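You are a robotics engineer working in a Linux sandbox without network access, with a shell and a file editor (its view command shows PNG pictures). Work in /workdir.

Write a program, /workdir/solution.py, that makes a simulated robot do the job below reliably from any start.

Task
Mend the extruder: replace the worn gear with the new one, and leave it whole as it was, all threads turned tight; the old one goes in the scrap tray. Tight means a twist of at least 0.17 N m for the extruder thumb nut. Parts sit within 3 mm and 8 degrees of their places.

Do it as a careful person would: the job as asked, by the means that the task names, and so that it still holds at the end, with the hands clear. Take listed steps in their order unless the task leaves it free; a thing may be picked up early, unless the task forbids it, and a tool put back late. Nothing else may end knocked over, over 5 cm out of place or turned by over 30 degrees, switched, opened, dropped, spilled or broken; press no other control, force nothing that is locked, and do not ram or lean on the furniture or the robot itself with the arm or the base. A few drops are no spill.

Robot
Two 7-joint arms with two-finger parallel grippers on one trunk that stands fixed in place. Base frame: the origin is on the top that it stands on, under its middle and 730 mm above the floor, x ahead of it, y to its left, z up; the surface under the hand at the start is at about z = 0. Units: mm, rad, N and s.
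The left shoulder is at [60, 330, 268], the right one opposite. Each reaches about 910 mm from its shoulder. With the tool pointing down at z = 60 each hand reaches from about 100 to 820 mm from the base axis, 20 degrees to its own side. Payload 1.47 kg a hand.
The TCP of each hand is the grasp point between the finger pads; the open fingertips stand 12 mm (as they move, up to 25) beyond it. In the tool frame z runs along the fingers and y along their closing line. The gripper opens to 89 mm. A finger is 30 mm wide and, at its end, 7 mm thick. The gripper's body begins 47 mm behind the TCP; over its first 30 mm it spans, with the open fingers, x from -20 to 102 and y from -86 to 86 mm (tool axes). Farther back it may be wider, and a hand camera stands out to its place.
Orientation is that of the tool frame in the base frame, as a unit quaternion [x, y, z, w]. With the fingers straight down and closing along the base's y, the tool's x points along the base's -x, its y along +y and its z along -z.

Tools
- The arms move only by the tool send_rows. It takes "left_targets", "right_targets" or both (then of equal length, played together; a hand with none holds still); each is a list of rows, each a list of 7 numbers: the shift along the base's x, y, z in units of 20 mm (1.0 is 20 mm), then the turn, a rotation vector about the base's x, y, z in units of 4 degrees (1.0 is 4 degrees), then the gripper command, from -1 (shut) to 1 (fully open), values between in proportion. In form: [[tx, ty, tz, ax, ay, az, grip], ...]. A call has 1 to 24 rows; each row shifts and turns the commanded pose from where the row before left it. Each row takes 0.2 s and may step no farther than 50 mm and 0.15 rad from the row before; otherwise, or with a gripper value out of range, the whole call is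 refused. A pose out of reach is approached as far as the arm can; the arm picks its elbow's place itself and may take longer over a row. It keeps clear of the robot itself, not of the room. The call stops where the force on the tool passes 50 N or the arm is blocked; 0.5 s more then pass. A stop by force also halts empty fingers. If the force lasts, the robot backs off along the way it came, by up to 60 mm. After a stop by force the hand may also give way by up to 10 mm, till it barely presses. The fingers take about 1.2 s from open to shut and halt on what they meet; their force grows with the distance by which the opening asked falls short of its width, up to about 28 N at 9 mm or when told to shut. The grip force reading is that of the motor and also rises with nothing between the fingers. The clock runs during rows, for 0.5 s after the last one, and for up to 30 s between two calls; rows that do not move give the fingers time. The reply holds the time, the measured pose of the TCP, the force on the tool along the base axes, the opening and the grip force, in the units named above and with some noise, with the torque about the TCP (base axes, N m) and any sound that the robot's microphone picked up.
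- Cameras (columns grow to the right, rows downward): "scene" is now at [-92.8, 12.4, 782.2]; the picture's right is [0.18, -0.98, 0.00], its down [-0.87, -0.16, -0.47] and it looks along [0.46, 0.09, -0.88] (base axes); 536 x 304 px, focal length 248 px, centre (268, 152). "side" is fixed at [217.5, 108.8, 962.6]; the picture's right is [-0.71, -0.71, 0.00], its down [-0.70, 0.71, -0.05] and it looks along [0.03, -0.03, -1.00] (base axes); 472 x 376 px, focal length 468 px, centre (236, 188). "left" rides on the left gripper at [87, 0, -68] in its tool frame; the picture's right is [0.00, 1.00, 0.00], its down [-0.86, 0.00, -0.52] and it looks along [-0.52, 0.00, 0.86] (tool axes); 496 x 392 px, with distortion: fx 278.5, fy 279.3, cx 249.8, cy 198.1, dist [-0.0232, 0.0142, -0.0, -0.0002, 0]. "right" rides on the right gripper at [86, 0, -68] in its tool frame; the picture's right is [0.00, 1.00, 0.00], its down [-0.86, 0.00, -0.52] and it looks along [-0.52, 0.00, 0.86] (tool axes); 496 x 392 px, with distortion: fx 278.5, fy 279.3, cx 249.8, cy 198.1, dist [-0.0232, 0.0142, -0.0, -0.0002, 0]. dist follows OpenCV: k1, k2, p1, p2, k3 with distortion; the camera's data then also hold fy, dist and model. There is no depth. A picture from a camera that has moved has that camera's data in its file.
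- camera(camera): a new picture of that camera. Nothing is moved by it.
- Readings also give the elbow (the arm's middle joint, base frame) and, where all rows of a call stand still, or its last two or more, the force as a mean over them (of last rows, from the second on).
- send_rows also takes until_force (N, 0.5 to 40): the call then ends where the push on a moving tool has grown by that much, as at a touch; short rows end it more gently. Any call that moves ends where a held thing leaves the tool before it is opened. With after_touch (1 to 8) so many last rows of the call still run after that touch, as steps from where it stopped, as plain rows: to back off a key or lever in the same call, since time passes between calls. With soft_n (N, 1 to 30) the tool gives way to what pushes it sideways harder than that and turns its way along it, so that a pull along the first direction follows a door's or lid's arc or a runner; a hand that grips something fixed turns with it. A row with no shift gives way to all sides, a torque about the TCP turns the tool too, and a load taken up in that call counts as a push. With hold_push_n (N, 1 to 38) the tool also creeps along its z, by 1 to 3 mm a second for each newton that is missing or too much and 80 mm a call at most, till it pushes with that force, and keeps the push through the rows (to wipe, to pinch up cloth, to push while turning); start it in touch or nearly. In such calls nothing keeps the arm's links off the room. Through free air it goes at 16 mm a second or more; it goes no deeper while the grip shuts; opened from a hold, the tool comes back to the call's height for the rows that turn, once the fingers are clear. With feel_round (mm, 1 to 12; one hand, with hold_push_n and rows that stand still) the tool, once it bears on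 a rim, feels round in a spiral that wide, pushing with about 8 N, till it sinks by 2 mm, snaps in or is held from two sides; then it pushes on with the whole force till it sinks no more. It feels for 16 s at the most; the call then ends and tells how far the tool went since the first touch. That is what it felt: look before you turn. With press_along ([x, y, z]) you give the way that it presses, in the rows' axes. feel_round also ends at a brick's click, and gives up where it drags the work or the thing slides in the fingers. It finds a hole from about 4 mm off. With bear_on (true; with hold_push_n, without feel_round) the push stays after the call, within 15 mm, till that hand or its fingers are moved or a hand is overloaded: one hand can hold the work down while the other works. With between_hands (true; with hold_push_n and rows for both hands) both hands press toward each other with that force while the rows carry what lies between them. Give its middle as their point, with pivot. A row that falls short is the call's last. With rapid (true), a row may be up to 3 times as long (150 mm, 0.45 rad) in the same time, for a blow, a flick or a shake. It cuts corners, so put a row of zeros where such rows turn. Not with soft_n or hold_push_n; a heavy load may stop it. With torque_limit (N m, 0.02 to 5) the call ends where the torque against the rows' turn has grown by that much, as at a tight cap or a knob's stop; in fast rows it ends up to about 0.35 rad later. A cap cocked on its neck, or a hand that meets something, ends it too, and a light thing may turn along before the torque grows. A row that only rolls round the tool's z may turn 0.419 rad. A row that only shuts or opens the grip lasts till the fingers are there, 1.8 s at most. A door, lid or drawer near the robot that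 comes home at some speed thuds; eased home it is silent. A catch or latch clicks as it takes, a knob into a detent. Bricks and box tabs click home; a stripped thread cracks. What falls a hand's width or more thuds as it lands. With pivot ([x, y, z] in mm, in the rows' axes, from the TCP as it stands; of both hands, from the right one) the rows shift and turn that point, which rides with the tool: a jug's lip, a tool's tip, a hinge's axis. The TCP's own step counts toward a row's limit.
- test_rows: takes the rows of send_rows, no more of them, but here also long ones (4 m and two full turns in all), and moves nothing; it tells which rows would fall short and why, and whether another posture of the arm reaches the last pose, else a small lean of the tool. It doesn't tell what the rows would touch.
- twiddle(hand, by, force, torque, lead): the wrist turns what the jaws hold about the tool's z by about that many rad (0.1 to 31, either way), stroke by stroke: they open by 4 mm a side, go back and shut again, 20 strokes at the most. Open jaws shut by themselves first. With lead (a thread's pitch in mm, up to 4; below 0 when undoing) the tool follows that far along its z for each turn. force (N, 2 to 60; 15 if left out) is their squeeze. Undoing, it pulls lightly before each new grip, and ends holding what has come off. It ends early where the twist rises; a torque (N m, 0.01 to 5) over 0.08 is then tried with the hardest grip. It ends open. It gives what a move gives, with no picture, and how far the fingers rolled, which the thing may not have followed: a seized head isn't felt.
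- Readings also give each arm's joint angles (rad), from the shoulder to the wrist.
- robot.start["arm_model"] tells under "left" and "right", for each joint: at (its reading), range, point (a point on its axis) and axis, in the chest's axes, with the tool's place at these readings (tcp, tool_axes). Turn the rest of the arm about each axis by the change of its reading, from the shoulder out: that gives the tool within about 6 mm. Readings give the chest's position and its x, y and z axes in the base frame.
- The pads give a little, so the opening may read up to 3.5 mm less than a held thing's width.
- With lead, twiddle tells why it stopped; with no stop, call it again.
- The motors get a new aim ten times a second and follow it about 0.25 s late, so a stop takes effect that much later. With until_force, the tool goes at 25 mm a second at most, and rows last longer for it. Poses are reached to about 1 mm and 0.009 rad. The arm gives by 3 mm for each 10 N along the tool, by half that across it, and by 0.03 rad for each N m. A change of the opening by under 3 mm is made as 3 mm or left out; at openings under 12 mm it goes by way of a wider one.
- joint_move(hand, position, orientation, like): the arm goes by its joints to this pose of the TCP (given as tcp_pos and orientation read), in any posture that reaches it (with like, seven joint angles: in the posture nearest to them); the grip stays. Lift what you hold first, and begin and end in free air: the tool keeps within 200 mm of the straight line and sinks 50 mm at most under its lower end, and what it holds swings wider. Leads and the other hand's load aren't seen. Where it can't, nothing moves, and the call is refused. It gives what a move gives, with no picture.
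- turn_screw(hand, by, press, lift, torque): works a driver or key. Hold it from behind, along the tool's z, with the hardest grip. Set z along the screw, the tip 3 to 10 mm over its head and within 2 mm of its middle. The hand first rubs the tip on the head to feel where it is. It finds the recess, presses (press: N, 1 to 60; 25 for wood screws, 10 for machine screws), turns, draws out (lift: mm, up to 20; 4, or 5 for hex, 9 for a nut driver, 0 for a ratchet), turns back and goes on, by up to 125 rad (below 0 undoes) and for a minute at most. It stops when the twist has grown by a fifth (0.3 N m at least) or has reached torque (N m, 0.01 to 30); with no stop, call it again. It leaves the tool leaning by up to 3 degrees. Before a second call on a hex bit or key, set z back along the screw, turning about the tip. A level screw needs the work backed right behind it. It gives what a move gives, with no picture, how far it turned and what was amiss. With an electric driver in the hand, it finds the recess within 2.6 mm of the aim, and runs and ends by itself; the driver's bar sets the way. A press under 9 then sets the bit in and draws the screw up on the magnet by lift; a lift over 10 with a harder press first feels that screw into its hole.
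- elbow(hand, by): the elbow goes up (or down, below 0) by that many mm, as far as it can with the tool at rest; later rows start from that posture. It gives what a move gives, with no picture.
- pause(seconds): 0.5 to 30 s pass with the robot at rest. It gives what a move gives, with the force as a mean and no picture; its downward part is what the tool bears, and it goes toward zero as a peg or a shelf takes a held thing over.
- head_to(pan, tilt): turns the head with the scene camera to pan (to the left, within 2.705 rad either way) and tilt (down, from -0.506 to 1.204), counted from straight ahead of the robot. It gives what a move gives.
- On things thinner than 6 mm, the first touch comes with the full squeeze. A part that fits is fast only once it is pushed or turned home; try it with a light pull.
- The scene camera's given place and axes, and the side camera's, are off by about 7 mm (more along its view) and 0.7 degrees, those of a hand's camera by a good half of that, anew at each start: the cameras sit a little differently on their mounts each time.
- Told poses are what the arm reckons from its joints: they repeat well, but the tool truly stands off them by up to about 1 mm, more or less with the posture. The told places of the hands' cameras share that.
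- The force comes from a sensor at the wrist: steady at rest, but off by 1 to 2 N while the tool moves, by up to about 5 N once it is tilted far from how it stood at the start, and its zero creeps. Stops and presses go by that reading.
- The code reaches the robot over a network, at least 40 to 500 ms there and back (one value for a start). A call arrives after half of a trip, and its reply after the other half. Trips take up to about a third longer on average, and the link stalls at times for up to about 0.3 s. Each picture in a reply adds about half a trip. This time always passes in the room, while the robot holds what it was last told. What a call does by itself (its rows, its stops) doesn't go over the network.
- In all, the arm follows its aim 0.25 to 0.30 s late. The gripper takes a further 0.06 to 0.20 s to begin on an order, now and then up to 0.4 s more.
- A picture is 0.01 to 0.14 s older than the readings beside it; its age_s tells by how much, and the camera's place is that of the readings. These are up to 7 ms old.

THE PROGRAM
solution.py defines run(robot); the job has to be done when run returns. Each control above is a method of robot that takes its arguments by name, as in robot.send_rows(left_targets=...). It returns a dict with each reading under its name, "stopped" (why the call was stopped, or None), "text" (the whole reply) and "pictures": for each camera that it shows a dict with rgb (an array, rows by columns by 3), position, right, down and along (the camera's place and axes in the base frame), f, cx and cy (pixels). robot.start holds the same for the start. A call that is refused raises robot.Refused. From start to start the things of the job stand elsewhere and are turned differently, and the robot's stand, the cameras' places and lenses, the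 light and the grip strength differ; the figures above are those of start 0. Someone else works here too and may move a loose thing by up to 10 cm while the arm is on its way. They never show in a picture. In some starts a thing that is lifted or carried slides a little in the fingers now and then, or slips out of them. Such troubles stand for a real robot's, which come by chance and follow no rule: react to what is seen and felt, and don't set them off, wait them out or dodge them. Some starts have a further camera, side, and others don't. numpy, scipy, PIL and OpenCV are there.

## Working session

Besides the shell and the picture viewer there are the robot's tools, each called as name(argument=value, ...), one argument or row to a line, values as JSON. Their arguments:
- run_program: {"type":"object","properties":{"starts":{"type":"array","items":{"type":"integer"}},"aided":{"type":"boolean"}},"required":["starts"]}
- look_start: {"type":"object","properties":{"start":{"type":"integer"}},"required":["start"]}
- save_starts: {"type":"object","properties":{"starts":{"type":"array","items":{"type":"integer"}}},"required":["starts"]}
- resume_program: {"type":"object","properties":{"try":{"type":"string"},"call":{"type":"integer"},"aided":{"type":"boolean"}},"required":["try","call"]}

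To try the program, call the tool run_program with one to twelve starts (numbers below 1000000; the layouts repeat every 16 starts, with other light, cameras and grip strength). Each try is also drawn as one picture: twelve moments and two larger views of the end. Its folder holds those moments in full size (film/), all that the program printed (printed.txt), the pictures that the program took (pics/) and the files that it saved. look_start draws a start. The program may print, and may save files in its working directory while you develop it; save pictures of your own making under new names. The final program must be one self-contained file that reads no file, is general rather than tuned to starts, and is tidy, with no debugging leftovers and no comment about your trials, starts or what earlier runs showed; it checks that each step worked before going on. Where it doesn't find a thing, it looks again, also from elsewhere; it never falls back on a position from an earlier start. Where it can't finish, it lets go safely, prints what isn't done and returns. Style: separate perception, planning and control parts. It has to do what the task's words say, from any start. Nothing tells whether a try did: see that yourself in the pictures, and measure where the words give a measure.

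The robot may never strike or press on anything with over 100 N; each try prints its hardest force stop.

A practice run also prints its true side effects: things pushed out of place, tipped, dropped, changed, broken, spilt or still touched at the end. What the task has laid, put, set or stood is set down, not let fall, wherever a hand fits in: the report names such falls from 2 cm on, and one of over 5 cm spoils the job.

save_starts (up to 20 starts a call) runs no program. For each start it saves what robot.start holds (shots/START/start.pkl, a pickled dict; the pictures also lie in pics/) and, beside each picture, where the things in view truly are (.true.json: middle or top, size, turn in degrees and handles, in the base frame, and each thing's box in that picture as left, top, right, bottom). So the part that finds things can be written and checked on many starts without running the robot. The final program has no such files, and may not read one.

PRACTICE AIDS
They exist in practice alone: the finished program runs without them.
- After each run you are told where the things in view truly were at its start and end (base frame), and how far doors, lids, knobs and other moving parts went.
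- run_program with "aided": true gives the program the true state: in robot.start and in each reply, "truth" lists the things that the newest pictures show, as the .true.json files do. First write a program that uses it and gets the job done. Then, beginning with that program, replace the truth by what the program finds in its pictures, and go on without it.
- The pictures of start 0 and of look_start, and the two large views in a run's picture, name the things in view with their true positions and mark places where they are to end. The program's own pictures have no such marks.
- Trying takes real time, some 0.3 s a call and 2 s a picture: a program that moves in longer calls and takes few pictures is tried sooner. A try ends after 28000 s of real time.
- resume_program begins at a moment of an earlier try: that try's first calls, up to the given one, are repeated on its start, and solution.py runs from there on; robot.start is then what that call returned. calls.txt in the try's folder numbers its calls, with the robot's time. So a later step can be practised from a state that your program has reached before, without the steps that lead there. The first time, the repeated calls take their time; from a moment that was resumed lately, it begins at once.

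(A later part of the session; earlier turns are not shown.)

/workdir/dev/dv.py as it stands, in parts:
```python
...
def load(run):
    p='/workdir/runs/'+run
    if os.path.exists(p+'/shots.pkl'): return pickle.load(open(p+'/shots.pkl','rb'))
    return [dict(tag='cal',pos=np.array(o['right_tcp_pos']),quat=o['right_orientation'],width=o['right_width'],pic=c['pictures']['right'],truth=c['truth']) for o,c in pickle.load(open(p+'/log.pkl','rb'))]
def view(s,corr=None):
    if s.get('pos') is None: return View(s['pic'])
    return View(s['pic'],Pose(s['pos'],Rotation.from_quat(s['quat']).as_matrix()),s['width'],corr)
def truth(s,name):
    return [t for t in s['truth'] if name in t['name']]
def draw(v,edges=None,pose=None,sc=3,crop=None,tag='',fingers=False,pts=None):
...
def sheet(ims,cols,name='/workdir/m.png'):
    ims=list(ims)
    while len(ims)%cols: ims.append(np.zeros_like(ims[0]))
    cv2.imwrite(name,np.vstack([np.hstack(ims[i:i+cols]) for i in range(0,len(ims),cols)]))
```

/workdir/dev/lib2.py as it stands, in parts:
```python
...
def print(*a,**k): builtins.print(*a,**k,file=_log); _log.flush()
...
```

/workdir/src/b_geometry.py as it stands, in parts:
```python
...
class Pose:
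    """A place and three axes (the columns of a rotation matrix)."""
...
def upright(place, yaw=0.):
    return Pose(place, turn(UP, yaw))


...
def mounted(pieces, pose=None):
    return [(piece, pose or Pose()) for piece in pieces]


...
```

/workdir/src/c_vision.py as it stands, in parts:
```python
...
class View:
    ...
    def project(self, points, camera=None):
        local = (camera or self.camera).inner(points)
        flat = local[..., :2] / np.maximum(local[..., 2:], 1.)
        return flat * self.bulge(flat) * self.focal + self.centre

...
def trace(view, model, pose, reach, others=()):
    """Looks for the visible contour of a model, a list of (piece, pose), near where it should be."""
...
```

```bash
cd /workdir; cat dev/lib2.py dev/e2.py; cat dev/dv.py
```

```text
import numpy as np, cv2, pickle, builtins
from scipy.spatial.transform import Rotation as Rot
_log=open('log.txt','w')
def print(*a,**k): builtins.print(*a,**k,file=_log); _log.flush()
np.set_printoptions(suppress=True, precision=2, linewidth=200)
DOWN = Rot.from_quat([0, 1, 0, 0])
SHOTS=[]
class H:
    def __init__(s, robot, hand):
        s.r, s.h = robot, hand
        s.take(robot.start); s.p=s.pos.copy(); s.yaw=s.myaw(-s.q[6]*57.3-115 if hand=='right' else s.q[6]*57.3-157)
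        s.w = s.width if s.gf<3 else 0
    def myaw(s, near):
        x=s.rot.apply([-1,0,0]); y=np.degrees(np.arctan2(x[1],x[0])); return near+(y-near+180)%360-180
    def take(s, o):
        s.o=o; h=s.h
        s.pos=np.array(o[h+'_tcp_pos'],float); s.rot=Rot.from_quat(o[h+'_orientation']); s.width=o[h+'_width']; s.gf=o[h+'_grip_force']
        s.F=np.array(o[h+'_wrist_force']); s.T=np.array(o[h+'_ft_torque']); s.q=o[h+'_joint angles']; return o
    def row(s,d=(0,0,0),a=0.): return [d[0]/20,d[1]/20,d[2]/20,0,0,a/4,float(np.clip(s.w/44.5-1,-1,1))]
    def send(s, rows, **kw):
        rows=[list(map(float,r)) for r in rows]; A=np.array(rows); d=A[:,:3].sum(0)*20; a=A[:,5].sum()*4
        o=s.take(s.r.send_rows(**{s.h+'_targets':rows},**kw))
        if o['stopped']:
            n=np.linalg.norm(d)
            if n>0: s.p=s.p+d/n*np.dot(s.pos-s.p,d/n)
            s.yaw=s.myaw(s.yaw+a/2) if a else s.yaw
        else: s.p=s.p+d; s.yaw+=a
        if 'out of reach' in o['text']: print('SHORT',s.extra()); s.p=s.pos.copy(); s.yaw=s.myaw(s.yaw-a/2)
        return o
    def line(s,p=None,yaw=None,step=45.,frm=None):
        p0,y0=frm or (s.p,s.yaw)
        d=np.zeros(3) if p is None else np.array(p,float)-p0; a=0. if yaw is None else yaw-y0
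        n=int(max(1,np.ceil(np.linalg.norm(d)/step),np.ceil(abs(a)/8.4)))
        return [s.row(d/n,a/n)]*n
    def go(s,p=None,yaw=None,step=45.,w=None,hold=0,**kw):
        if w is not None: s.w=w
        rows=s.line(p,yaw,step)+[s.row()]*hold
        while rows:
            o=s.send(rows[:24],**kw); rows=rows[24:]
            if o['stopped']: break
        return o
    def z(s,z,**kw): return s.go([s.p[0],s.p[1],z],**kw)
    def rollrows(s,a,dz=0.,rate=23.9):
        n=int(max(1,np.ceil(abs(a)/rate))); return [s.row((0,0,dz/n),a/n)]*n
    def roll(s,a,dz=0.,rate=23.9,**kw): return s.send(s.rollrows(a,dz,rate),**kw)
    def over(s,xy,yaw,z=150,w=None):
        if w is not None: s.w=w
        rows=[]; p,y=s.p.copy(),s.yaw
        if p[2]<z-1: q=np.array([p[0],p[1],z]); rows+=s.line(q); p=q
        q=np.array([xy[0],xy[1],z]); n=int(max(1,np.ceil(np.linalg.norm(q-p)/45)))
        a=float(np.clip(yaw-y,-8.4*n,8.4*n)); rows+=s.line(q,y+a,frm=(p,y))
        if abs(yaw-y-a)>0.01: rows+=s.rollrows(yaw-y-a)
        while rows: s.send(rows[:24]); rows=rows[24:]
    def look(s,tag=''):
        o=s.r.camera(camera=s.h); s.seen=o.get('truth')
        SHOTS.append(dict(tag=tag,pos=s.pos,quat=s.rot.as_quat(),width=s.width,q=s.q,pic=o['pictures'][s.h],truth=o.get('truth')))
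        return o
    def extra(s):
        skip=('time','left_','right_','chest','head pan','left joints','right joints','truth')
        return ' | '.join(l for l in s.o['text'].split('\n') if not l.startswith(skip)).replace("the commanded pose now lies on the row's line, as far along as the tool got",'').replace('the force on the tool changed by as much as was asked','touch').replace(' (right hand)','')[:260]
    def show(s,tag='',*names):
        t=''
        for th in s.o.get('truth') or []:
            if any(n in th['name'] for n in names): t+=' <%s %s %s t%s>'%(th['name'].split()[-1],[int(v) for v in th['centre']],int(th['yaw']),th['tilt'])
        print(tag,'t',s.o['time'],s.pos,'e',(s.pos-s.p).round(1),'y%.0f'%s.yaw,'q7 %.2f'%s.q[6],'F',s.F,'T',s.T,'w',s.width,s.extra(),t)
    def find(s,name,near=None):
        T=[t for t in (s.seen or []) if name in t['name']]
        if near is not None: T.sort(key=lambda t:np.linalg.norm(np.array(t['centre'][:2])-near[:2]))
        return np.array(T[0]['centre']),T[0]['yaw']
def finish():
    pickle.dump(SHOTS,open('shots.pkl','wb'))
def setdown(R,xy,z,w,yaw=-90):
    R.over(xy,yaw); R.z(z+6); R.z(z-5,step=2,until_force=2); R.show('down'); R.go(w=w); R.z(z+35); R.look('parked')
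def pull(R,name):
    for i in range(8):
        R.z(R.p[2]+(3 if i==0 else 1.0)); R.show('pull',name)
        if 'pop' in R.extra() or (i>0 and R.F[2]>-1.5): break
def unscrew(R,xy):
    R.over(xy,R.yaw,z=140,w=36); R.roll(np.degrees(R.q[6]-2.5)); R.z(117.5); R.show('at nut')
    for k in range(9):
        R.w=0
        if k==0:
            R.send([R.row()]+R.rollrows(30,0.08,5)); R.show('loosen','motor'); R.roll(270,0.75)
        else: R.send([R.row()]+R.rollrows(300,0.83))
        R.show('un%d'%k,'motor','nut')
        if k>=5:
            R.z(R.p[2]+3,step=1.5,until_force=4); R.show('try')
            if not R.o['stopped']: break
        R.w=34; R.send([R.row()]+R.rollrows(-300))
    R.z(150); R.look('held nut')
def screw(R,xy):
    R.over(xy,R.yaw,z=140); R.roll(np.degrees(R.q[6]+2.5)); R.look('nut over stud'); R.z(131); R.z(118,step=1,until_force=3); R.show('touch','nut','motor')
    R.z(R.p[2]-1.2); R.show('press','nut')
    for k in range(9):
        R.w=0
        if k<5: R.send([R.row()]+R.rollrows(-300,-0.83),torque_limit=0.1)
        else:
            R.send([R.row()]); 
            for j in range(2):
                R.send(R.rollrows(-150,-0.41,8),torque_limit=0.2)
                if R.o['stopped']: break
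        R.show('on%d'%k,'motor','nut')
        if R.o['stopped']: break
        R.w=34; R.send([R.row()]+R.rollrows(300))
    for j in range(6):
        R.roll(-1); R.show('tighten','motor')
        if abs(R.T[2])>0.22: break
    R.go(w=38); R.z(150); R.look('nut on')
def run(robot):
    try: job(robot)
    finally: finish()
def job(robot):
    L,R=H(robot,'left'),H(robot,'right')
    L.go([300,650,330],-45); print(L.q,L.o['left_elbow'])
    R.seen=robot.start['truth']; c,psi=R.find('motor')
    R.over(c,psi,z=200,w=38); R.look('ext'); c,psi=R.find('motor')
    R.over(c,psi); R.look('ext'); R.z(118); R.go(w=0); pull(R,'spinner'); R.z(150); R.look('held spinner')
    setdown(R,[400,40],28,38)
    ax=np.array([np.cos(np.radians(psi)),np.sin(np.radians(psi)),0])
    for sgn,y in ((1,85),(-1,130)):
        R.over(c,psi); R.look('ext'); n,_=R.find('nut',c+sgn*36*ax); unscrew(R,n); setdown(R,[400,y],29.5,38)
    R.over(c,psi,w=48); R.look('ext'); c,psi=R.find('cover'); R.over(c,psi); R.z(106.5); R.go(w=0); R.show('cover'); R.look('grip cover')
    R.z(116,step=3,until_force=8); R.show('lift','cover'); R.z(150); R.look('held cover'); setdown(R,[400,210],26.5,48)
    R.over(c,psi,w=30); R.look('open'); c,psi=R.find('motor'); R.over(c,psi); R.z(110); R.look('open'); R.z(94,step=4,until_force=4); R.show('at gear'); R.go(w=0); R.show('gear')
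    pull(R,'worn'); R.z(150,step=10); R.show('off','worn','motor'); R.look('held worn')
    R.seen=robot.start['truth']; t,ty=R.find('scrap tray'); g,_=R.find('new gear')
    R.over(t,-90); R.look('tray'); t,ty=R.find('scrap tray'); setdown(R,t,49,28)
    R.over(g,-90,z=100,w=32); R.look('gear'); g,_=R.find('new gear'); R.over(g,-90,z=100); R.z(g[2]+50); R.look('gear'); R.z(g[2]+26); R.go(w=0); R.show('new gear')
    R.over(c,psi); R.look('held gear'); c,psi=R.find('motor'); R.over(c,psi); R.z(140); R.show('above','new','motor'); R.z(85,step=2.5,until_force=4); R.show('touch','new','motor'); R.look('gear touch')
    if R.pos[2]>125:
        R.send([R.row()]*3,hold_push_n=8,feel_round=4); R.p=R.pos.copy(); R.show('feel','new','motor')
    for i in range(3):
        R.z(85,step=2.5,until_force=10); R.show('push','new','motor')
    R.go(w=30); R.z(150); R.look('gear on')
    R.over([400,210],-90,w=48); R.look('parked'); p,py=R.find('cover'); R.over(p,py); R.z(26.5); R.go(w=0); R.show('cover')
    R.over(c,psi); R.look('held cover'); c,psi=R.find('motor'); R.over(c,psi); R.z(130); R.z(100,step=2,until_force=4); R.show('touch','cover','motor'); R.look('cover touch')
    if R.pos[2]>110:
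        R.send([R.row()]*3,hold_push_n=8,feel_round=4); R.p=R.pos.copy(); R.show('feel','cover','motor')
    R.z(100,step=2,until_force=8); R.show('push','cover','motor'); R.go(w=48); R.z(150); R.look('cover on')
    for sgn,y in ((1,85),(-1,130)):
        c,psi=R.find('motor'); ax=np.array([np.cos(np.radians(psi)),np.sin(np.radians(psi)),0])
        R.over([400,y],-90,w=38); R.z(65); R.look('parked'); p,_=R.find('nut',np.array([400,y])); R.go([p[0],p[1],29.5]); R.go(w=0); R.show('nut')
        screw(R,c+sgn*36*ax)
    c,psi=R.find('motor')
    R.over([400,40],-90,w=38); R.z(65); R.look('parked'); p,_=R.find('spinner'); R.go([p[0],p[1],28]); R.go(w=0); R.show('spinner')
    R.over(c,psi); R.look('held spinner'); R.z(132); R.z(110,step=1.5,until_force=4); R.show('touch','spinner','motor')
    for i in range(3):
        R.z(105,step=1.5,until_force=10+8*i); R.show('push','spinner','motor')
    R.go(w=38); R.z(200); R.look('done')
import pickle,glob,sys,os,time
src=''.join(open(f).read()+'\n\n' for f in sorted(glob.glob('/workdir/src/[a-z]_*.py')))
exec(compile(src,'solution','exec'))
np.set_printoptions(suppress=True,precision=2,linewidth=200)
def load(run):
    p='/workdir/runs/'+run
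    if os.path.exists(p+'/shots.pkl'): return pickle.load(open(p+'/shots.pkl','rb'))
    return [dict(tag='cal',pos=np.array(o['right_tcp_pos']),quat=o['right_orientation'],width=o['right_width'],pic=c['pictures']['right'],truth=c['truth']) for o,c in pickle.load(open(p+'/log.pkl','rb'))]
def view(s,corr=None):
    if s.get('pos') is None: return View(s['pic'])
    return View(s['pic'],Pose(s['pos'],Rotation.from_quat(s['quat']).as_matrix()),s['width'],corr)
def truth(s,name):
    return [t for t in s['truth'] if name in t['name']]
def draw(v,edges=None,pose=None,sc=3,crop=None,tag='',fingers=False,pts=None):
    im=np.uint8(v.image.clip(0,255))[...,::-1]; im=cv2.resize(im,None,fx=sc,fy=sc,interpolation=cv2.INTER_CUBIC)
    P=lambda q:tuple(int(round(x)) for x in (np.array(q)+0.5)*sc-0.5)
    if edges is not None:
        px=v.project(pose.outer(edges.points)); m=edges.misses(pose)
        for q,f,d in zip(px,edges.found,m):
            cv2.circle(im,P(q),1,(0,255,0) if abs(d)<1.2 else (255,0,255),-1)
            if d==d and abs(d)>=1.2: cv2.line(im,P(q),P(f),(0,255,255),1)
    if pts is not None:
        for q in v.project(pts): cv2.circle(im,P(q),1,(0,255,255),-1)
    if fingers:
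        for pc in finger_pieces(v.opening):
            for z in (pc.bottom,pc.top):
                q=v.project(v.tool.outer(np.c_[pc.outline,np.full(len(pc.outline),z)])); cv2.polylines(im,[np.array([P(a) for a in q.clip(-999,999)])],True,(0,255,255),1)
    im=cv2.rotate(im,cv2.ROTATE_180)
    if crop: x0,y0,x1,y1=[int(c*sc) for c in crop]; im=im[y0:y1,x0:x1].copy()
    cv2.putText(im,tag,(4,im.shape[0]-6),0,0.5,(0,0,255),1); return im
def sheet(ims,cols,name='/workdir/m.png'):
    ims=list(ims)
    while len(ims)%cols: ims.append(np.zeros_like(ims[0]))
    cv2.imwrite(name,np.vstack([np.hstack(ims[i:i+cols]) for i in range(0,len(ims),cols)]))
```

View /workdir/start0/pics/000_scene.png

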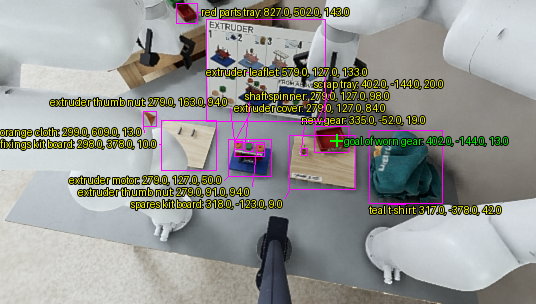

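```bash
cd /workdir; ls runs runs/008_start0; cut -c1-200 runs/008_start0/log.txt | sed -e 's/  */ /g' | head -130
```

```text
runs:
002_start0
003_start0
004_start0
005_start0
006_start0
007_start12
007_start14
007_start15
007_start6
008_start0
008_start12
008_start14
009_start1
009_start11
009_start13
009_start14
009_start2
009_start3
009_start4
009_start5
009_start6
009_start7
009_start8
009_start9

runs/008_start0:
calls.txt
film
film.png
log.txt
pics
printed.txt
shots.pkl
solution.py
[-0.951, -0.269, 0.026, 2.025, 0.003, 1.384, 1.428] [44.9, 307.0, 564.0]
pull t 9.1 [278.9 126.8 118.2] e [-0.1 -0.2 -2.8] y-90 q7 -0.38 F [ 1.3 2.9 -6.2] T [ 0.08 -0.02 0. ] w 24.8 <spinner [279, 127, 98] -90 t0>
pull t 9.9 [278.9 126.7 118.2] e [-0.1 -0.3 -3.8] y-90 q7 -0.38 F [ 1.9 3.9 -8.3] T [ 0.13 -0.02 0. ] w 24.8 <spinner [279, 127, 98] -90 t0>
pull t 10.7 [278.6 126. 118.2] e [-0.4 -1. -4.8] y-90 q7 -0.38 F [ 1.9 3.6 -9.5] T [0.08 0. 0. ] w 24.8 <spinner [278, 127, 98] -90 t0>
pull t 11.4 [278.3 125.5 118.1] e [-0.7 -1.5 -5.9] y-90 q7 -0.38 F [ 2.1 2.4 -10.5] T [ 0.11 -0.02 -0.01] w 24.8 <spinner [278, 126, 98] -90 t0>
pull t 12.2 [278.1 125.9 125. ] e [-0.9 -1.1 0. ] y-90 q7 -0.38 F [-1.6 -6.4 -2.5] T [-0.26 0.07 0. ] w 24.8 heard: pop <spinner [278, 126, 104] -90 t1>
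down t 17.4 [399.5 39.7 28.2] e [-0.5 -0.3 0. ] y-90 q7 -0.67 F [ 0.1 -0.1 0.4] T [ 0.03 -0.01 0. ] w 24.8 stopped in row 5: touch; 
at nut t 25.7 [277.5 89.6 117.5] e [-0.5 -0.4 0. ] y-259 q7 2.49 F [0.1 0. 0. ] T [0. 0. 0.] w 35.1 
loosen t 28.3 [277.7 89.6 117.5] e [-0.3 -0.4 -0.1] y-229 q7 1.97 F [ 0.2 -0.3 0. ] T [0.01 0.04 0.01] w 24.1 <motor [278, 126, 50] -90 t0>
un0 t 31.2 [278.1 89.7 118.1] e [ 0.1 -0.3 -0.2] y41 q7 -2.67 F [ 1.1 0. -3. ] T [ 0.03 -0.01 0.02] w 23.7 <motor [278, 126, 50] -90 t0> <nut [278, 162, 94] -90 t0> <nut [278, 90, 95] -152 t0>
un1 t 39.0 [278.6 90.3 119. ] e [ 0.6 0.3 -0.2] y41 q7 -2.66 F [ 2.8 -0.1 -0.6] T [ 0.05 -0.01 -0.02] w 24.1 <motor [278, 126, 50] -90 t0> <nut [278, 162, 94] -90 t0> <nut [278, 90, 96] 148 t0>
un2 t 46.6 [277.9 89.8 120.7] e [-0.1 -0.2 0.7] y41 q7 -2.67 F [ 1. -0.3 -2.9] T [ 0.05 0.02 -0.01] w 24.1 <motor [278, 126, 50] -90 t0> <nut [278, 162, 94] -90 t0> <nut [278, 90, 97] 88 t0>
un3 t 54.4 [278.1 90. 122. ] e [0.1 0. 1.2] y41 q7 -2.67 F [ 3.7 0.9 -4.4] T [-0.07 -0.03 0.02] w 23.7 <motor [278, 126, 50] -90 t0> <nut [278, 162, 94] -90 t0> <nut [278, 90, 98] 28 t0>
un4 t 62.5 [277.9 89.9 123.3] e [-0.1 -0.1 1.7] y41 q7 -2.67 F [ 1.4 -0.5 -3.5] T [0.02 0.03 0.02] w 24.1 <motor [278, 126, 50] -90 t0> <nut [278, 162, 94] -90 t0> <nut [278, 90, 99] -32 t0>
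un5 t 70.3 [278.3 90. 124.7] e [0.3 0. 2.2] y41 q7 -2.68 F [ 0.6 -0.3 -0.9] T [-0.06 0.03 0. ] w 23.7 <motor [278, 126, 50] -90 t0> <nut [278, 162, 94] -90 t0> <nut [278, 90, 99] -92 t0>
try t 71.4 [278.3 90. 124.7] e [0.3 0. 0. ] y41 q7 -2.68 F [ 0.4 -0.2 -0.6] T [-0.03 0.05 0.02] w 23.7 stopped in row 2: touch; 
un6 t 79.7 [278.4 89.9 125.4] e [ 0.4 -0.1 -0.1] y41 q7 -2.68 F [ 3. 0.9 -3.8] T [-0.02 -0.16 -0.02] w 23.7 <motor [278, 126, 50] -90 t0> <nut [278, 162, 94] -90 t0> <nut [278, 90, 100] -152 t0>
try t 81.0 [277.1 89.3 125.5] e [-0.9 -0.7 0. ] y41 q7 -2.68 F [-1.2 -3.1 -0.4] T [ 0.04 0.08 -0.02] w 23.7 stopped in row 2: touch; 
un7 t 88.8 [278. 90.3 127.4] e [0. 0.3 1.1] y41 q7 -2.68 F [ 0.1 -0.6 -0.4] T [0. 0.08 0. ] w 23.7 <motor [277, 125, 50] -91 t0> <nut [278, 161, 94] -91 t0> <nut [277, 89, 102] 147 t0>
try t 89.8 [277.7 90.2 129.6] e [-0.3 0.2 0.3] y41 q7 -2.68 F [ 0.2 -0.5 -0.4] T [0.07 0.02 0. ] w 23.7 
down t 95.5 [399.7 85.1 31.6] e [-0.3 0.1 0. ] y-90 q7 -0.61 F [ 0.4 -0.4 0. ] T [0.03 0.06 0.01] w 23.7 stopped in row 5: touch; 
at nut t 103.5 [278.1 160.7 117.7] e [ 0.1 -0.3 0.2] y-253 q7 2.40 F [ 0.1 -0.1 -0.5] T [0.01 0.01 0. ] w 35.1 
loosen t 106.1 [278.3 160.9 117.6] e [ 0.3 -0.1 0. ] y-223 q7 1.90 F [ 0. -1. 0.9] T [0. 0.05 0.02] w 24.1 <motor [277, 125, 50] -91 t0>
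un0 t 109.1 [277.4 160.7 118.3] e [-0.6 -0.3 -0. ] y47 q7 -2.56 F [-1.9 -0.2 -1.1] T [ 0.01 0. -0.02] w 24.1 <motor [277, 125, 50] -91 t0> <nut [278, 161, 95] -151 t0> <nut [400, 86, 7] 16 t0>
un1 t 116.5 [277.7 160.7 119.7] e [-0.3 -0.3 0.5] y47 q7 -2.57 F [ 1. -0.7 -0.4] T [ 0.1 0.12 -0.02] w 24.1 <motor [277, 125, 50] -91 t0> <nut [278, 161, 96] 150 t0> <nut [400, 86, 7] 16 t0>
un2 t 124.8 [277.7 161.3 120.7] e [-0.3 0.3 0.7] y47 q7 -2.56 F [ 1.1 1.8 -3.3] T [ 0.03 0.02 -0.01] w 24.1 <motor [277, 125, 50] -91 t0> <nut [278, 161, 97] 90 t0> <nut [400, 86, 7] 16 t0>
un3 t 133.9 [278. 161.1 121.8] e [0. 0.1 1. ] y47 q7 -2.57 F [ 1.2 1.2 -3.7] T [0.04 0.03 0.02] w 24.1 <motor [277, 125, 50] -91 t0> <nut [278, 161, 98] 31 t0> <nut [400, 86, 7] 16 t0>
un4 t 142.3 [277.6 160.8 123.3] e [-0.4 -0.2 1.7] y47 q7 -2.57 F [ 0.8 0.6 -2.9] T [ 0.02 0.09 -0.02] w 24.1 <motor [277, 125, 50] -91 t0> <nut [278, 161, 99] -29 t0> <nut [400, 86, 7] 16 t0>
un5 t 150.8 [277.9 161.2 124.6] e [-0.1 0.2 2.1] y47 q7 -2.58 F [ 0.8 1.8 -3.8] T [0.01 0.05 0.03] w 24.1 <motor [277, 125, 50] -91 t0> <nut [278, 161, 99] -89 t0> <nut [400, 86, 7] 16 t0>
try t 152.2 [277.9 161.2 124.6] e [-0.1 0.2 0. ] y47 q7 -2.58 F [ 0.5 1.2 -2. ] T [-0.01 0.07 0. ] w 24.1 stopped in row 2: touch; 
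un6 t 161.3 [277.8 161. 124.6] e [-0.2 0. -0.8] y47 q7 -2.58 F [ 1.4 1.2 -3.6] T [0.04 0.08 0.03] w 24.1 <motor [277, 125, 50] -91 t0> <nut [278, 161, 100] -149 t0> <nut [400, 86, 7] 16 t0>
try t 162.8 [277.7 161. 124.6] e [-0.3 0. 0. ] y47 q7 -2.58 F [ 0.5 1.3 -2.1] T [0. 0.01 0.01] w 24.1 stopped in row 3: touch; 
un7 t 171.2 [277.7 160.9 125.2] e [-0.3 -0.1 -0.2] y47 q7 -2.57 F [ 0.2 -0.1 -0.2] T [-0.04 0.1 0. ] w 24.1 <motor [277, 125, 50] -91 t0> <nut [278, 161, 100] 151 t0> <nut [400, 86, 7] 16 t0>
try t 172.4 [277.6 160.6 128.9] e [-0.4 -0.4 0.5] y47 q7 -2.58 F [ 0.6 -0.1 -0.7] T [0.02 0.09 0. ] w 24.1 
down t 178.1 [399.8 130.1 31.3] e [-0.2 0.1 0. ] y-90 q7 -0.51 F [ 0.7 -0.4 -0.2] T [0.05 0.08 0. ] w 24.1 stopped in row 4: touch; 
cover t 184.9 [277. 125.5 106.7] e [0. 0.5 0.2] y-91 q7 -0.33 F [ 0.3 -0.4 -0.4] T [0.06 0.05 0.01] w 34.0 
lift t 186.4 [276.8 124.7 116.1] e [-0.2 -0.3 0.1] y-91 q7 -0.34 F [ 0.5 -0.1 -1. ] T [0.01 0.07 0. ] w 34.0 <cover [277, 125, 93] -91 t0>
down t 192.5 [400.8 210.4 26.8] e [0.8 0.4 0. ] y-90 q7 -0.42 F [ 0.7 0. -0.4] T [0.01 0.08 0. ] w 34.0 stopped in row 6: touch; 
at gear t 200.4 [277.2 125.2 93.4] e [ 0.2 0.2 -0.6] y-91 q7 -0.31 F [ 0.5 0.1 -0.4] T [0. 0.06 0. ] w 29.6 
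gear t 201.8 [277. 124.7 93.8] e [ 0. -0.3 -0.2] y-91 q7 -0.31 F [ 0.4 -0.2 -0.4] T [0.01 0.07 0. ] w 18.1 
pull t 202.6 [276.9 124.7 95.8] e [-0.1 -0.3 -1.2] y-91 q7 -0.31 F [ 0.3 -0.4 -1.1] T [0.03 0.04 0. ] w 18.1 <gear [277, 125, 70] -90 t0>
pull t 203.3 [277.1 124.7 96.7] e [ 0.1 -0.3 -1.3] y-91 q7 -0.31 F [ 0.7 -0.5 -1.1] T [0.04 0.09 0. ] w 18.1 <gear [277, 125, 71] -90 t0>
off t 205.1 [276.6 125.1 149.4] e [-0.4 0.1 -0.6] y-91 q7 -0.35 F [ 0.5 -0.1 -0.9] T [0.01 0.06 0. ] w 18.1 <motor [277, 125, 50] -91 t0> <gear [277, 126, 124] -90 t0>
down t 211.0 [ 402.5 -144.2 48.8] e [ 0.5 -0.2 0. ] y-90 q7 -1.06 F [ 0.6 -0.2 0.2] T [0.02 0.09 0. ] w 18.1 stopped in row 5: touch; 
new gear t 218.4 [335.1 -51.9 44.7] e [ 0.1 0.1 -0.3] y-90 q7 -0.74 F [ 0.4 -0.2 -0.5] T [0.04 0.05 0. ] w 16.6 
above t 222.3 [277.8 125.4 140.4] e [0.8 0.4 0.4] y-91 q7 -0.34 F [ 0.7 0. -0.9] T [0.01 0.1 0. ] w 16.6 <motor [277, 125, 50] -91 t0> <gear [278, 125, 115] 68 t0>
touch t 227.0 [277.7 125.8 93.7] e [0.7 0.8 0. ] y-91 q7 -0.30 F [ 0.6 -0.4 -0.2] T [0.03 0.1 0. ] w 16.6 stopped in row 21: touch; <motor [277, 125, 50] -91 t0> <gear [277, 125, 68] 68 t0>
push t 228.5 [277.7 125.9 93.7] e [0.7 0.9 0. ] y-91 q7 -0.30 F [ 0.8 0. -0.2] T [0.03 0.09 0. ] w 16.6 stopped in row 4: touch; <motor [277, 125, 50] -91 t0> <gear [277, 125, 68] 68 t0>
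push t 229.7 [277.7 125.8 93.7] e [0.7 0.8 0. ] y-91 q7 -0.30 F [ 0.5 -0.4 0.2] T [ 0.02 0.08 -0.01] w 16.6 stopped in row 3: touch; <motor [277, 125, 50] -91 t0> <gear [277, 125, 68] 67 t0>
push t 231.1 [277.7 125.8 93.7] e [0.7 0.8 0. ] y-91 q7 -0.30 F [ 0.6 -0.3 -0.2] T [ 0.03 0.09 -0.01] w 16.6 stopped in row 4: touch; <motor [277, 125, 50] -91 t0> <gear [277, 125, 68] 67 t0>
cover t 238.4 [401.8 210.2 26.3] e [ 0.8 0.2 -0.2] y-90 q7 -0.39 F [ 0.5 0. -0.7] T [-0.01 0.07 0. ] w 34.0 
touch t 244.9 [277.6 125.4 111.8] e [0.6 0.4 0. ] y-91 q7 -0.30 F [ 0.9 -0.3 0. ] T [0.03 0.13 0. ] w 34.0 stopped in row 11: touch; <motor [277, 125, 50] -91 t0> <cover [278, 126, 90] -91 t0>
feel t 247.9 [277.8 124.4 105.8] e [0. 0. 0.] y-91 q7 -0.30 F [ 0.4 -0.2 0.5] T [0. 0.08 0. ] w 34.0 the right tool went since the first touch: [-0.2, -0.9, -5.8] | stopped in row 3: it sank and b
push t 249.2 [277.7 125.3 105.6] e [-0.1 0.9 0. ] y-91 q7 -0.30 F [ 0.7 0.2 -0.1] T [ 0.03 0.1 -0.01] w 34.0 stopped in row 3: touch; <motor [277, 125, 50] -91 t0> <cover [277, 126, 84] -91 t0>
nut t 255.6 [399.3 86.8 29.7] e [-0.7 0.8 0.2] y-90 q7 -0.50 F [ 0.6 0.2 -0.5] T [-0.03 0.08 0. ] w 23.7 
touch t 262.3 [276.1 89. 124. ] e [-0.3 -0. 0. ] y29 q7 -2.45 F [ 0.5 -1.9 0.8] T [-0.06 0.12 -0.02] w 23.7 stopped in row 8: touch; <motor [277, 125, 50] -91 t0> <nut [400, 130, 7] 14 t0> <nu
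press t 263.1 [276.1 89. 124. ] e [-0.3 -0. 1.2] y29 q7 -2.45 F [ 0.1 -4.1 2.9] T [-0.09 0.13 0. ] w 23.7 <nut [400, 130, 7] 14 t0> <nut [276, 89, 100] 135 t0>
on0 t 267.7 [276.4 88.8 122.9] e [ 0. -0.2 0.9] y-271 q7 2.70 F [ 1.4 -4. 5. ] T [-0.17 0.14 0.02] w 23.7 <motor [277, 125, 50] -91 t0> <nut [400, 130, 7] 14 t0> <nut [276, 89, 100] -165 t0>
on1 t 276.8 [276.5 89.4 121.1] e [ 0.1 0.4 -0. ] y-271 q7 2.71 F [ 0.3 -1.3 2.4] T [0.01 0.13 0.02] w 23.7 <motor [277, 125, 50] -91 t0> <nut [400, 130, 7] 14 t0> <nut [276, 89, 99] -106 t0>
on2 t 285.2 [276.3 89.1 119.4] e [-0.1 0.1 -0.9] y-271 q7 2.71 F [ 0.7 -2.5 0.3] T [-0.02 0. 0.01] w 23.7 <motor [277, 125, 50] -91 t0> <nut [400, 130, 7] 14 t0> <nut [276, 89, 98] -46 t0>
on3 t 294.1 [276.3 89.2 118.1] e [-0.1 0.2 -1.4] y-271 q7 2.72 F [ 0. -3.3 0.9] T [-0.01 0.02 0.02] w 23.7 <motor [277, 125, 50] -91 t0> <nut [400, 130, 7] 14 t0> <nut [276, 89, 97] 14 t0>
on4 t 302.5 [276.5 89.3 116.6] e [ 0.1 0.3 -2.1] y-271 q7 2.70 F [ 0.7 -0.1 -0.6] T [-0.02 0.11 -0.03] w 24.1 <motor [277, 125, 50] -91 t0> <nut [400, 130, 7] 14 t0> <nut [276, 89, 96] 73 t0>
on5 t 317.0 [276.5 89.7 115.4] e [ 0.1 0.7 -2.4] y-271 q7 2.70 F [ 0.8 0.8 -0.8] T [ 0. 0.07 -0.02] w 24.1 <motor [277, 125, 50] -91 t0> <nut [400, 130, 7] 14 t0> <nut [276, 89, 95] 134 t0>
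on6 t 333.1 [276.4 90. 115.1] e [ 0. 1. -1.9] y-271 q7 2.69 F [ 2.1 1.3 -0.7] T [ 0.02 0.11 -0.03] w 23.7 <motor [277, 125, 50] -91 t0> <nut [400, 130, 7] 14 t0> <nut [276, 89, 95] -165 t0>
on7 t 341.3 [275.7 89.4 116. ] e [-0.7 0.4 0. ] y-33 q7 -1.36 F [ 0.3 -0.1 -0.7] T [ 0.01 0.1 -0.19] w 23.7 stopped in row 10: the torque grew by the amount asked; the commanded pose is now the m
tighten t 342.1 [275.7 89.4 116. ] e [-0.7 0.4 0. ] y-34 q7 -1.36 F [ 0.2 -1.1 0. ] T [-0.04 0.1 0.14] w 23.7 <motor [277, 125, 50] -91 t0>
tighten t 342.9 [275.7 89.4 116. ] e [-0.7 0.4 0. ] y-35 q7 -1.34 F [ 0.2 -1.3 0.5] T [-0.08 0.05 0.2 ] w 23.7 <motor [277, 125, 50] -91 t0>
tighten t 343.7 [275.7 89.4 116. ] e [-0.7 0.4 0. ] y-36 q7 -1.32 F [ 0.9 0.8 -0.9] T [0. 0.05 0.27] w 23.7 <motor [277, 125, 50] -91 t0>
nut t 350.8 [399.7 130.7 29.3] e [-0.3 0.7 -0.2] y-90 q7 -0.47 F [ 0.6 0.3 -0.2] T [-0.04 0.07 0. ] w 24.1 
touch t 357.6 [277.1 160.9 123. ] e [-0.5 -0.1 0. ] y36 q7 -2.37 F [ 0.9 0. -1.2] T [-0.04 0.08 0. ] w 24.1 stopped in row 8: touch; <motor [277, 125, 50] -91 t0> <nut [277, 161, 100] 140 t0> 
press t 358.3 [277.1 160.9 123. ] e [-0.5 -0.1 1.2] y36 q7 -2.37 F [ 0.5 -1. 1.9] T [-0.09 0.11 0. ] w 24.1 <nut [277, 161, 100] 140 t0> <nut [276, 89, 94] 130 t0>
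on0 t 363.0 [277.4 160.8 122.2] e [-0.2 -0.2 1.2] y-264 q7 2.61 F [ 0.6 -2.6 3.2] T [-0.03 -0.02 0.03] w 23.7 <motor [277, 125, 50] -91 t0> <nut [277, 161, 100] -160 t0> <nut [276, 89, 94] 130 t0
on1 t 371.8 [277.4 161.3 120.2] e [-0.2 0.3 0.1] y-264 q7 2.61 F [-0.3 -1.2 2.1] T [-0.04 0.06 0.02] w 24.1 <motor [277, 125, 50] -91 t0> <nut [277, 161, 99] -100 t0> <nut [276, 89, 94] 130 t0>
on2 t 380.7 [277.3 160.8 118.9] e [-0.3 -0.2 -0.4] y-264 q7 2.62 F [ 1.4 -3.2 0.7] T [-0.02 -0.09 0.01] w 24.1 <motor [277, 125, 50] -91 t0> <nut [277, 161, 98] -40 t0> <nut [276, 89, 94] 130 t0>
on3 t 389.2 [277.4 161.1 117.6] e [-0.2 0.1 -0.9] y-264 q7 2.62 F [ 1.5 -0.5 2.2] T [-0.09 0.13 0.02] w 24.1 <motor [277, 125, 50] -91 t0> <nut [277, 161, 97] 20 t0> <nut [276, 89, 94] 130 t0>
on4 t 398.8 [277.5 161.4 116.1] e [-0.1 0.4 -1.6] y-264 q7 2.60 F [ 0.5 0.1 -0.3] T [ 0. 0.07 -0.02] w 24.1 <motor [277, 125, 50] -91 t0> <nut [277, 161, 96] 80 t0> <nut [276, 89, 94] 130 t0>
on5 t 413.3 [277.3 161.3 114.8] e [-0.3 0.3 -2. ] y-264 q7 2.60 F [ 1.2 1.6 -0.3] T [-0.03 0.1 -0.03] w 23.7 <motor [277, 125, 50] -91 t0> <nut [277, 161, 95] 141 t0> <nut [276, 89, 94] 130 t0>
on6 t 428.6 [277.4 161.8 115.1] e [-0.2 0.8 -0.9] y-264 q7 2.59 F [ 0.9 1.5 -0.2] T [-0.02 0.06 -0.02] w 23.7 <motor [277, 125, 50] -91 t0> <nut [277, 161, 95] -159 t0> <nut [276, 89, 94] 130 t0>
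on7 t 437.0 [277. 161.3 115.8] e [-0.6 0.3 0. ] y-29 q7 -1.28 F [ 0.5 2.2 -0.5] T [-0.13 0.05 -0.15] w 23.7 stopped in row 10: the torque grew by the amount asked; the commanded pose is now the m
tighten t 437.8 [277. 161.3 115.8] e [-0.6 0.3 0. ] y-30 q7 -1.28 F [ 0.7 1. -0.6] T [-0.15 0.03 0.15] w 23.7 <motor [277, 125, 50] -91 t0>
tighten t 438.6 [277. 161.3 115.8] e [-0.6 0.3 0. ] y-31 q7 -1.26 F [ 0.5 -0.5 0.5] T [-0.11 0.1 0.22] w 23.7 <motor [277, 125, 50] -91 t0>
tighten t 439.4 [277. 161.3 115.8] e [-0.6 0.3 0. ] y-32 q7 -1.25 F [0.6 0.1 0.1] T [-0.19 0.1 0.26] w 23.7 <motor [277, 125, 50] -91 t0>
spinner t 446.5 [398.2 40.7 27.6] e [-0.8 0.7 -0.4] y-90 q7 -0.57 F [ 0.2 -0.2 -0.2] T [0.02 0.03 0. ] w 24.8 
touch t 452.1 [276.6 125.7 118.6] e [-0.4 0.7 0. ] y-91 q7 -0.30 F [0.5 0.1 0.2] T [-0.03 0.08 0.01] w 24.4 stopped in row 11: touch; <motor [277, 125, 50] -91 t0> <spinner [277, 125, 99] -101 t
push t 453.9 [276.7 125.8 118.7] e [-0.3 0.8 0. ] y-91 q7 -0.30 F [0.6 0.4 0.4] T [-0.04 0.07 0. ] w 24.4 stopped in row 6: touch; <motor [277, 125, 50] -91 t0> <spinner [277, 126, 99] -101 t0>
push t 456.1 [276.6 125.7 118.5] e [-0.4 0.7 0. ] y-91 q7 -0.30 F [0.7 0.1 0.4] T [0. 0.09 0. ] w 24.4 stopped in row 8: touch; <motor [277, 125, 50] -91 t0> <spinner [277, 125, 99] -102 t1>
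push t 458.8 [276.8 126. 117. ] e [-0.2 1. 0. ] y-91 q7 -0.30 F [1. 0. 0.1] T [0.06 0.2 0.03] w 24.4 heard: snap | stopped in row 9: touch; <motor [277, 125, 50] -91 t0> <spinner [277, 125, 9
```

```bash
cd /workdir; python3 - <<'E'
import pickle,numpy as np
s=pickle.load(open('shots/0/start.pkl','rb'))
print([k for k in s])
print(s['arm_model']['right'].keys() if isinstance(s['arm_model']['right'],dict) else s['arm_model']['right'])
print(s['arm_model']['right'])
print({k:v for k,v in s['pictures']['right'].items() if k!='rgb'})
print(list(s['pictures']))
E
cat dev/e3.py | head -50
```

```text
['stopped', 'text', 'time', 'left_tcp_pos', 'left_orientation', 'left_wrist_force', 'left_ft_torque', 'left_width', 'left_grip_force', 'left_joint angles', 'left_elbow', 'right_tcp_pos', 'right_orientation', 'right_wrist_force', 'right_ft_torque', 'right_width', 'right_grip_force', 'right_joint angles', 'right_elbow', 'chest position', 'chest axes', 'head pan, tilt', 'pictures', 'arm_model']
dict_keys(['at', 'range', 'point', 'axis', 'slides', 'tcp', 'tool_axes'])
{'at': [0.61854, -0.18064, 0.06842, 2.02825, 0.01326, 1.29364, -2.45847], 'range': [[-3.05433, 3.05433], [-2.02458, 2.05949], [-3.05433, 3.05433], [-0.05236, 3.15905], [-3.05433, 3.05433], [-1.65806, 3.10669], [-3.05433, 3.05433]], 'point': [[60.0, -330.0, 0.0], [60.0, -330.0, 0.0], [17.1, -360.5, 288.3], [57.0, -327.7, 297.7], [328.5, -105.8, 278.5], [328.5, -105.8, 278.5], [387.4, -57.9, 181.5]], 'axis': [[0.0, 0.0, 1.0], [-0.5799, 0.8147, 0.0], [-0.1464, -0.1042, 0.9837], [-0.6333, 0.7738, -0.0123], [0.7464, 0.6066, -0.2737], [-0.6306, 0.7761, 0.0004], [-0.0004, 0.0002, -1.0]], 'slides': [False, False, False, False, False, False, False], 'tcp': [387.4, -57.8, 31.7], 'tool_axes': [[-1.0, 0.0008, 0.0004], [0.0008, 1.0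, 0.0002], [-0.0004, 0.0002, -1.0]]}
{'position': array([301.2, -56.4, 367.6]), 'right': array([ 0.0016,  1.    , -0.0013]), 'down': array([ 8.567e-01, -7.000e-04,  5.158e-01]), 'along': array([ 0.5158, -0.0019, -0.8567]), 'f': 278.5, 'cx': 249.8, 'cy': 198.1, 'fy': 279.3, 'dist': array([-0.0232,  0.0142, -0.    , -0.0002,  0.    ]), 'model': 'radial', 'age_s': 0.048}
['scene', 'right', 'left', 'side']
import re
def tool(yaw,az=0,t=0):
    a=np.radians(az); return Rot.from_rotvec(np.radians(t)*np.array([-np.sin(a),np.cos(a),0]))*Rot.from_euler('z',yaw,degrees=True)*DOWN
def test(robot,A,way):
    p,r=A.pos,A.rot; rows=[]
    for q,s in way:
        rows.append([float(v) for v in list((np.array(q)-p)/20)+list(np.degrees((s*r.inv()).as_rotvec())/4)+[-1 if A.h=='left' else -0.15]]); p,r=np.array(q),s
    o=robot.test_rows(**{A.h+'_targets':rows}); return o['text'].replace('\n',' | ')[:230]
def run(robot):
    try: job(robot)
    finally: finish()
def job(robot):
    L,R=H(robot,'left'),H(robot,'right')
    R.seen=robot.start['truth']; c,psi=R.find('motor'); g,_=R.find('new gear')
    near=c[0]<200
    R.over([330,60],-90,z=200,w=38)
    for p,yaw in (([470,400,330],-90),([300,650,330],-90),([20,730,330],-45)) if near else (([20,730,330],-45),):
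        L.go(p,yaw); print('left',L.q,L.o['left_elbow'])
        if near:
            R.take(L.o)
            for z in (125,160,200):
                print(z,test(robot,R,[([300,60,z],tool(-54)),([145,208,z],tool(-54))]))
    R.over(c,psi,z=170); R.look('ext'); c,psi=R.find('motor'); R.over(c,psi); R.look('ext'); R.z(118)
    u=np.array([np.cos(np.radians(psi)),np.sin(np.radians(psi)),0]); v=np.array([-u[1],u[0],0])
    for k in (0,1):
        if k:
            R.z(150); a=-180 if R.q[6]<-0.2 else 180; R.roll(a); R.look('ext'); R.z(118); print('turned',R.q)
        L.take(R.o)
        for dl,t,ro,(a,b) in ((0,15,0,(-56,0)),(0,28,0,(-56,0)),(-45,28,0,(-54,38)),(0,50,90,(-55,0)),(0,50,-90,(-55,0)),(-45,50,90,(-52,36)),(-45,50,-90,(-52,36)),(-90,50,90,(-40,40))):
            az=psi+180+dl; r=tool(az-180+ro,az,t); tip=np.array([c[0],c[1],12])+a*u+b*v; zt=r.apply([0,0,1]); tcp=tip-25*zt
            out=np.array([np.cos(np.radians(az)),np.sin(np.radians(az)),0])
            print('hold',k,dl,t,ro,test(robot,L,[([330,480,250],tool(-90)),(tcp+60*out+[0,0,80],r),(tcp+[0,0,15],r),(tcp,r)]))
    R.z(150)
    for k in range(4):
        R.over(g,-90,z=150,w=34); R.look('gear'); g,_=R.find('new gear'); R.go([g[0],g[1],g[2]+60]); R.look('gear'); R.z(g[2]+26,until_force=5); R.look('gear'); R.go(w=0); R.show('grip','new'); R.look('held gear')
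        if R.width<10: R.go(w=34); continue
        R.z(150); R.show('up','new'); R.over([380,120],-90); R.show('far','new'); R.look('held gear'); R.over([380,40+30*k],-90); R.z(45); R.show('low','new')
        R.z(30,step=3,until_force=2); R.go(w=34); R.z(70); R.look('gear'); R.show('end','new'); g,_=R.find('new gear')
```

```bash
cd /workdir; cat dev/t7.py dev/cal.py; grep -h "fall short" runs/009_start6/log.txt | head -3 | cut -c1-330; python3 - <<'E'
exec(open('dev/dv.py').read())
S=load('008_start0')
print([(i,s['tag']) for i,s in enumerate(S)])
E
```

```text
exec(open('/workdir/dev/dv.py').read())
C=pickle.load(open('dev/cal.pkl','rb'))
ims=[]
for r in ['008_start0','008_start12']:
    S=load(r); sc=Scene(); sc.correction=Pose(*C[r][:2]); sc.extruder=Pose(*C[r][2:]); print(r)
    for i,s in enumerate(S):
        v=view(s,sc.correction); line='%d %s:'%(i,s['tag']); tm=truth(s,'motor')
        held=None
        for p in sc.parts:
            T=truth(s,p.name.replace(' 1','').replace(' 2',''))
            if p.shape is NUT: T=sorted(T,key=lambda t:t['centre'][1])[sc.nuts.index(p):][:1]
            p.state,p.pose=LOOSE,None
            if not T: continue
            t=T[0]; pose=upright(t['centre'],t['yaw'])
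            if np.linalg.norm(v.tool.inner(pose.place)-[0,0,22])<8 and abs(s['width']-p.shape.width)<2.5: p.state,p.pose,held=HELD,v.tool.inverse()@pose,p
            elif t['centre'][2]>60: p.state=SEATED
            else: p.pose=pose
        if tm and apart(s['pos'],tm[0]['centre'])<60:
            f=sc.fit_extruder(v,sc.extruder,(6,3,2)); ok=sc.track_extruder(v); line+=' ext %s %.1f sup %.2f n%d'%(f.pose.place[:2]-tm[0]['centre'][:2],f.pose.yaw-tm[0]['yaw'],f.support,f.count)
            for p in sc.parts:
                if p.state==SEATED and s['pos'][2]>140:
                    g=sc.fit_part(p,[v],sc.extruder@p.seat,(.3,.3,3,0,0,3)); line+=' %s %.1f/%.2f/%d'%(p.name[:1]+p.name[-1],(sc.extruder@p.seat).inner(g.pose.place)[2],g.support,g.count)
        if held:
            g0=v.tool@held.pose; g=sc.fit_part(held,[v],g0,(2,2,0,0,0,2)); h=sc.fit_part(held,[v],g.pose,(3,3,3,3,3,2))
            line+=' HELD %s %.2f/%d free %s tilt %.1f'%(v.tool.inner(g.pose.place),g.support,g.count,v.tool.inner(h.pose.place),h.pose.tilt)
            ims.append(draw(v,trace(v,mounted(held.shape.pieces),g.pose,2),g.pose,2,(190,60,305,245),tag='%d'%i))
        if s['tag'] in('parked','gear'):
            for p in sc.parts:
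                if p.state==LOOSE and p.pose is not None and apart(p.pose.place,s['pos'])<10:
                    g0=p.pose; g=sc.fit_part(p,[v],g0,(4,4,0,0,0,4)); line+=' loose %s %s %.2f/%d sight %s'%(p.name,g.pose.place-g0.place,g.support,g.count,[int(apart(q.place,g0.place)) for q in sc.sightings(p,v,g0.place,300)])
        if s['tag']=='tray':
            t=truth(s,'scrap tray')[0]; ok=sc.find_tray(v,s['pos'],150); line+=' tray %s %s'%(ok,ok and (sc.tray.place-t['centre'],round(wrap(sc.tray.yaw-t['yaw'],180),1)))
        print(line)
sheet(ims,8)
exec(open('/workdir/dev/dv.py').read())
def whole():
    return mounted(EXTRUDER)+mounted(COVER.pieces[:1],Pose((0,0,84)))+mounted(SPINNER.pieces,Pose((0,0,97.5)))+sum([mounted(NUT.pieces,Pose((x,0,94.5))) for x in STUDS],[])
def calib(r):
    S=load(r); n=5 if r.startswith('007') else 3 if r.startswith('009') else 2
    V=[view(s) for s in S[:n]]; t=truth(S[0],'motor')[0]; p=upright([*t['centre'][:2],0],t['yaw'])
    return S,fit(V,whole(),p,(5,5,1,.3,.3,3),(12,8,5,3,2,2),camera_freedom=(4,4,4,.5,.5,.5)),t
if __name__=='__main__':
    C={}
    for r in sorted(os.listdir('runs')):
        if r[:3] in('007','008','009'):
            S,f,t=calib(r); C[r]=(f.correction.place,f.correction.axes,f.pose.place,f.pose.axes)
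            print(r,f.pose.place-[*t['centre'][:2],0],'%.2f'%(f.pose.yaw-t['yaw']),'sup %.2f'%f.support,f.correction.place,Rotation.from_matrix(f.correction.axes).as_rotvec(degrees=True))
    pickle.dump(C,open('dev/cal.pkl','wb'))
125 right hand would fall short: row 2 (row 2: the arm would meet the other arm; short by 43.0 mm and 0.0 rad; no clear posture reaches the last pose from here)
160 right hand would fall short: row 2 (row 2: the arm would meet the other arm; short by 80.0 mm and 0.0 rad; no clear posture reaches the last pose from here)
200 right hand would fall short: row 2 (row 2: the arm would meet the other arm; short by 82.0 mm and 0.0 rad; no clear posture reaches the last pose from here)
[(0, 'ext'), (1, 'ext'), (2, 'held spinner'), (3, 'parked'), (4, 'ext'), (5, 'held nut'), (6, 'parked'), (7, 'ext'), (8, 'held nut'), (9, 'parked'), (10, 'ext'), (11, 'grip cover'), (12, 'held cover'), (13, 'parked'), (14, 'open'), (15, 'open'), (16, 'held worn'), (17, 'tray'), (18, 'parked'), (19, 'gear'), (20, 'gear'), (21, 'held gear'), (22, 'gear touch'), (23, 'gear on'), (24, 'parked'), (25, 'held cover'), (26, 'cover touch'), (27, 'cover on'), (28, 'parked'), (29, 'nut over stud'), (30, 'nut on'), (31, 'parked'), (32, 'nut over stud'), (33, 'nut on'), (34, 'parked'), (35, 'held spinner'), (36, 'done')]
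```

```bash
cd /workdir; cat > dev/t8.py <<'E'
exec(open('/workdir/dev/dv.py').read())
C=pickle.load(open('dev/cal.pkl','rb'))
ims=[]
for r in ['008_start0','008_start12']:
    S=load(r); corr=Pose(*C[r][:2])
    for i,s in enumerate(S):
        if s['tag'] not in ('gear','held gear','gear on'): continue
        v=view(s,corr); T=truth(s,'new gear')
        if not T: continue
        p=upright(T[0]['centre']); f=fit([v],mounted(NEW_GEAR.pieces),p,(3,3,0,0,0,0))
        c=v.project(f.pose.place); cx,cy=496-1-c[0],392-1-c[1]; h=36
        if cx<h or cy<h or cx>496-h or cy>392-h: continue
        ims.append(cv2.resize(draw(v,trace(v,mounted(NEW_GEAR.pieces),f.pose,2),f.pose,5,(int(cx-h),int(cy-h),int(cx-h)+2*h,int(cy-h)+2*h),tag='%d %s %.2f'%(i,s['tag'],f.support)),(360,360)))
sheet(ims,4)
E
python3 dev/t8.py
```

```text
(no output)
```

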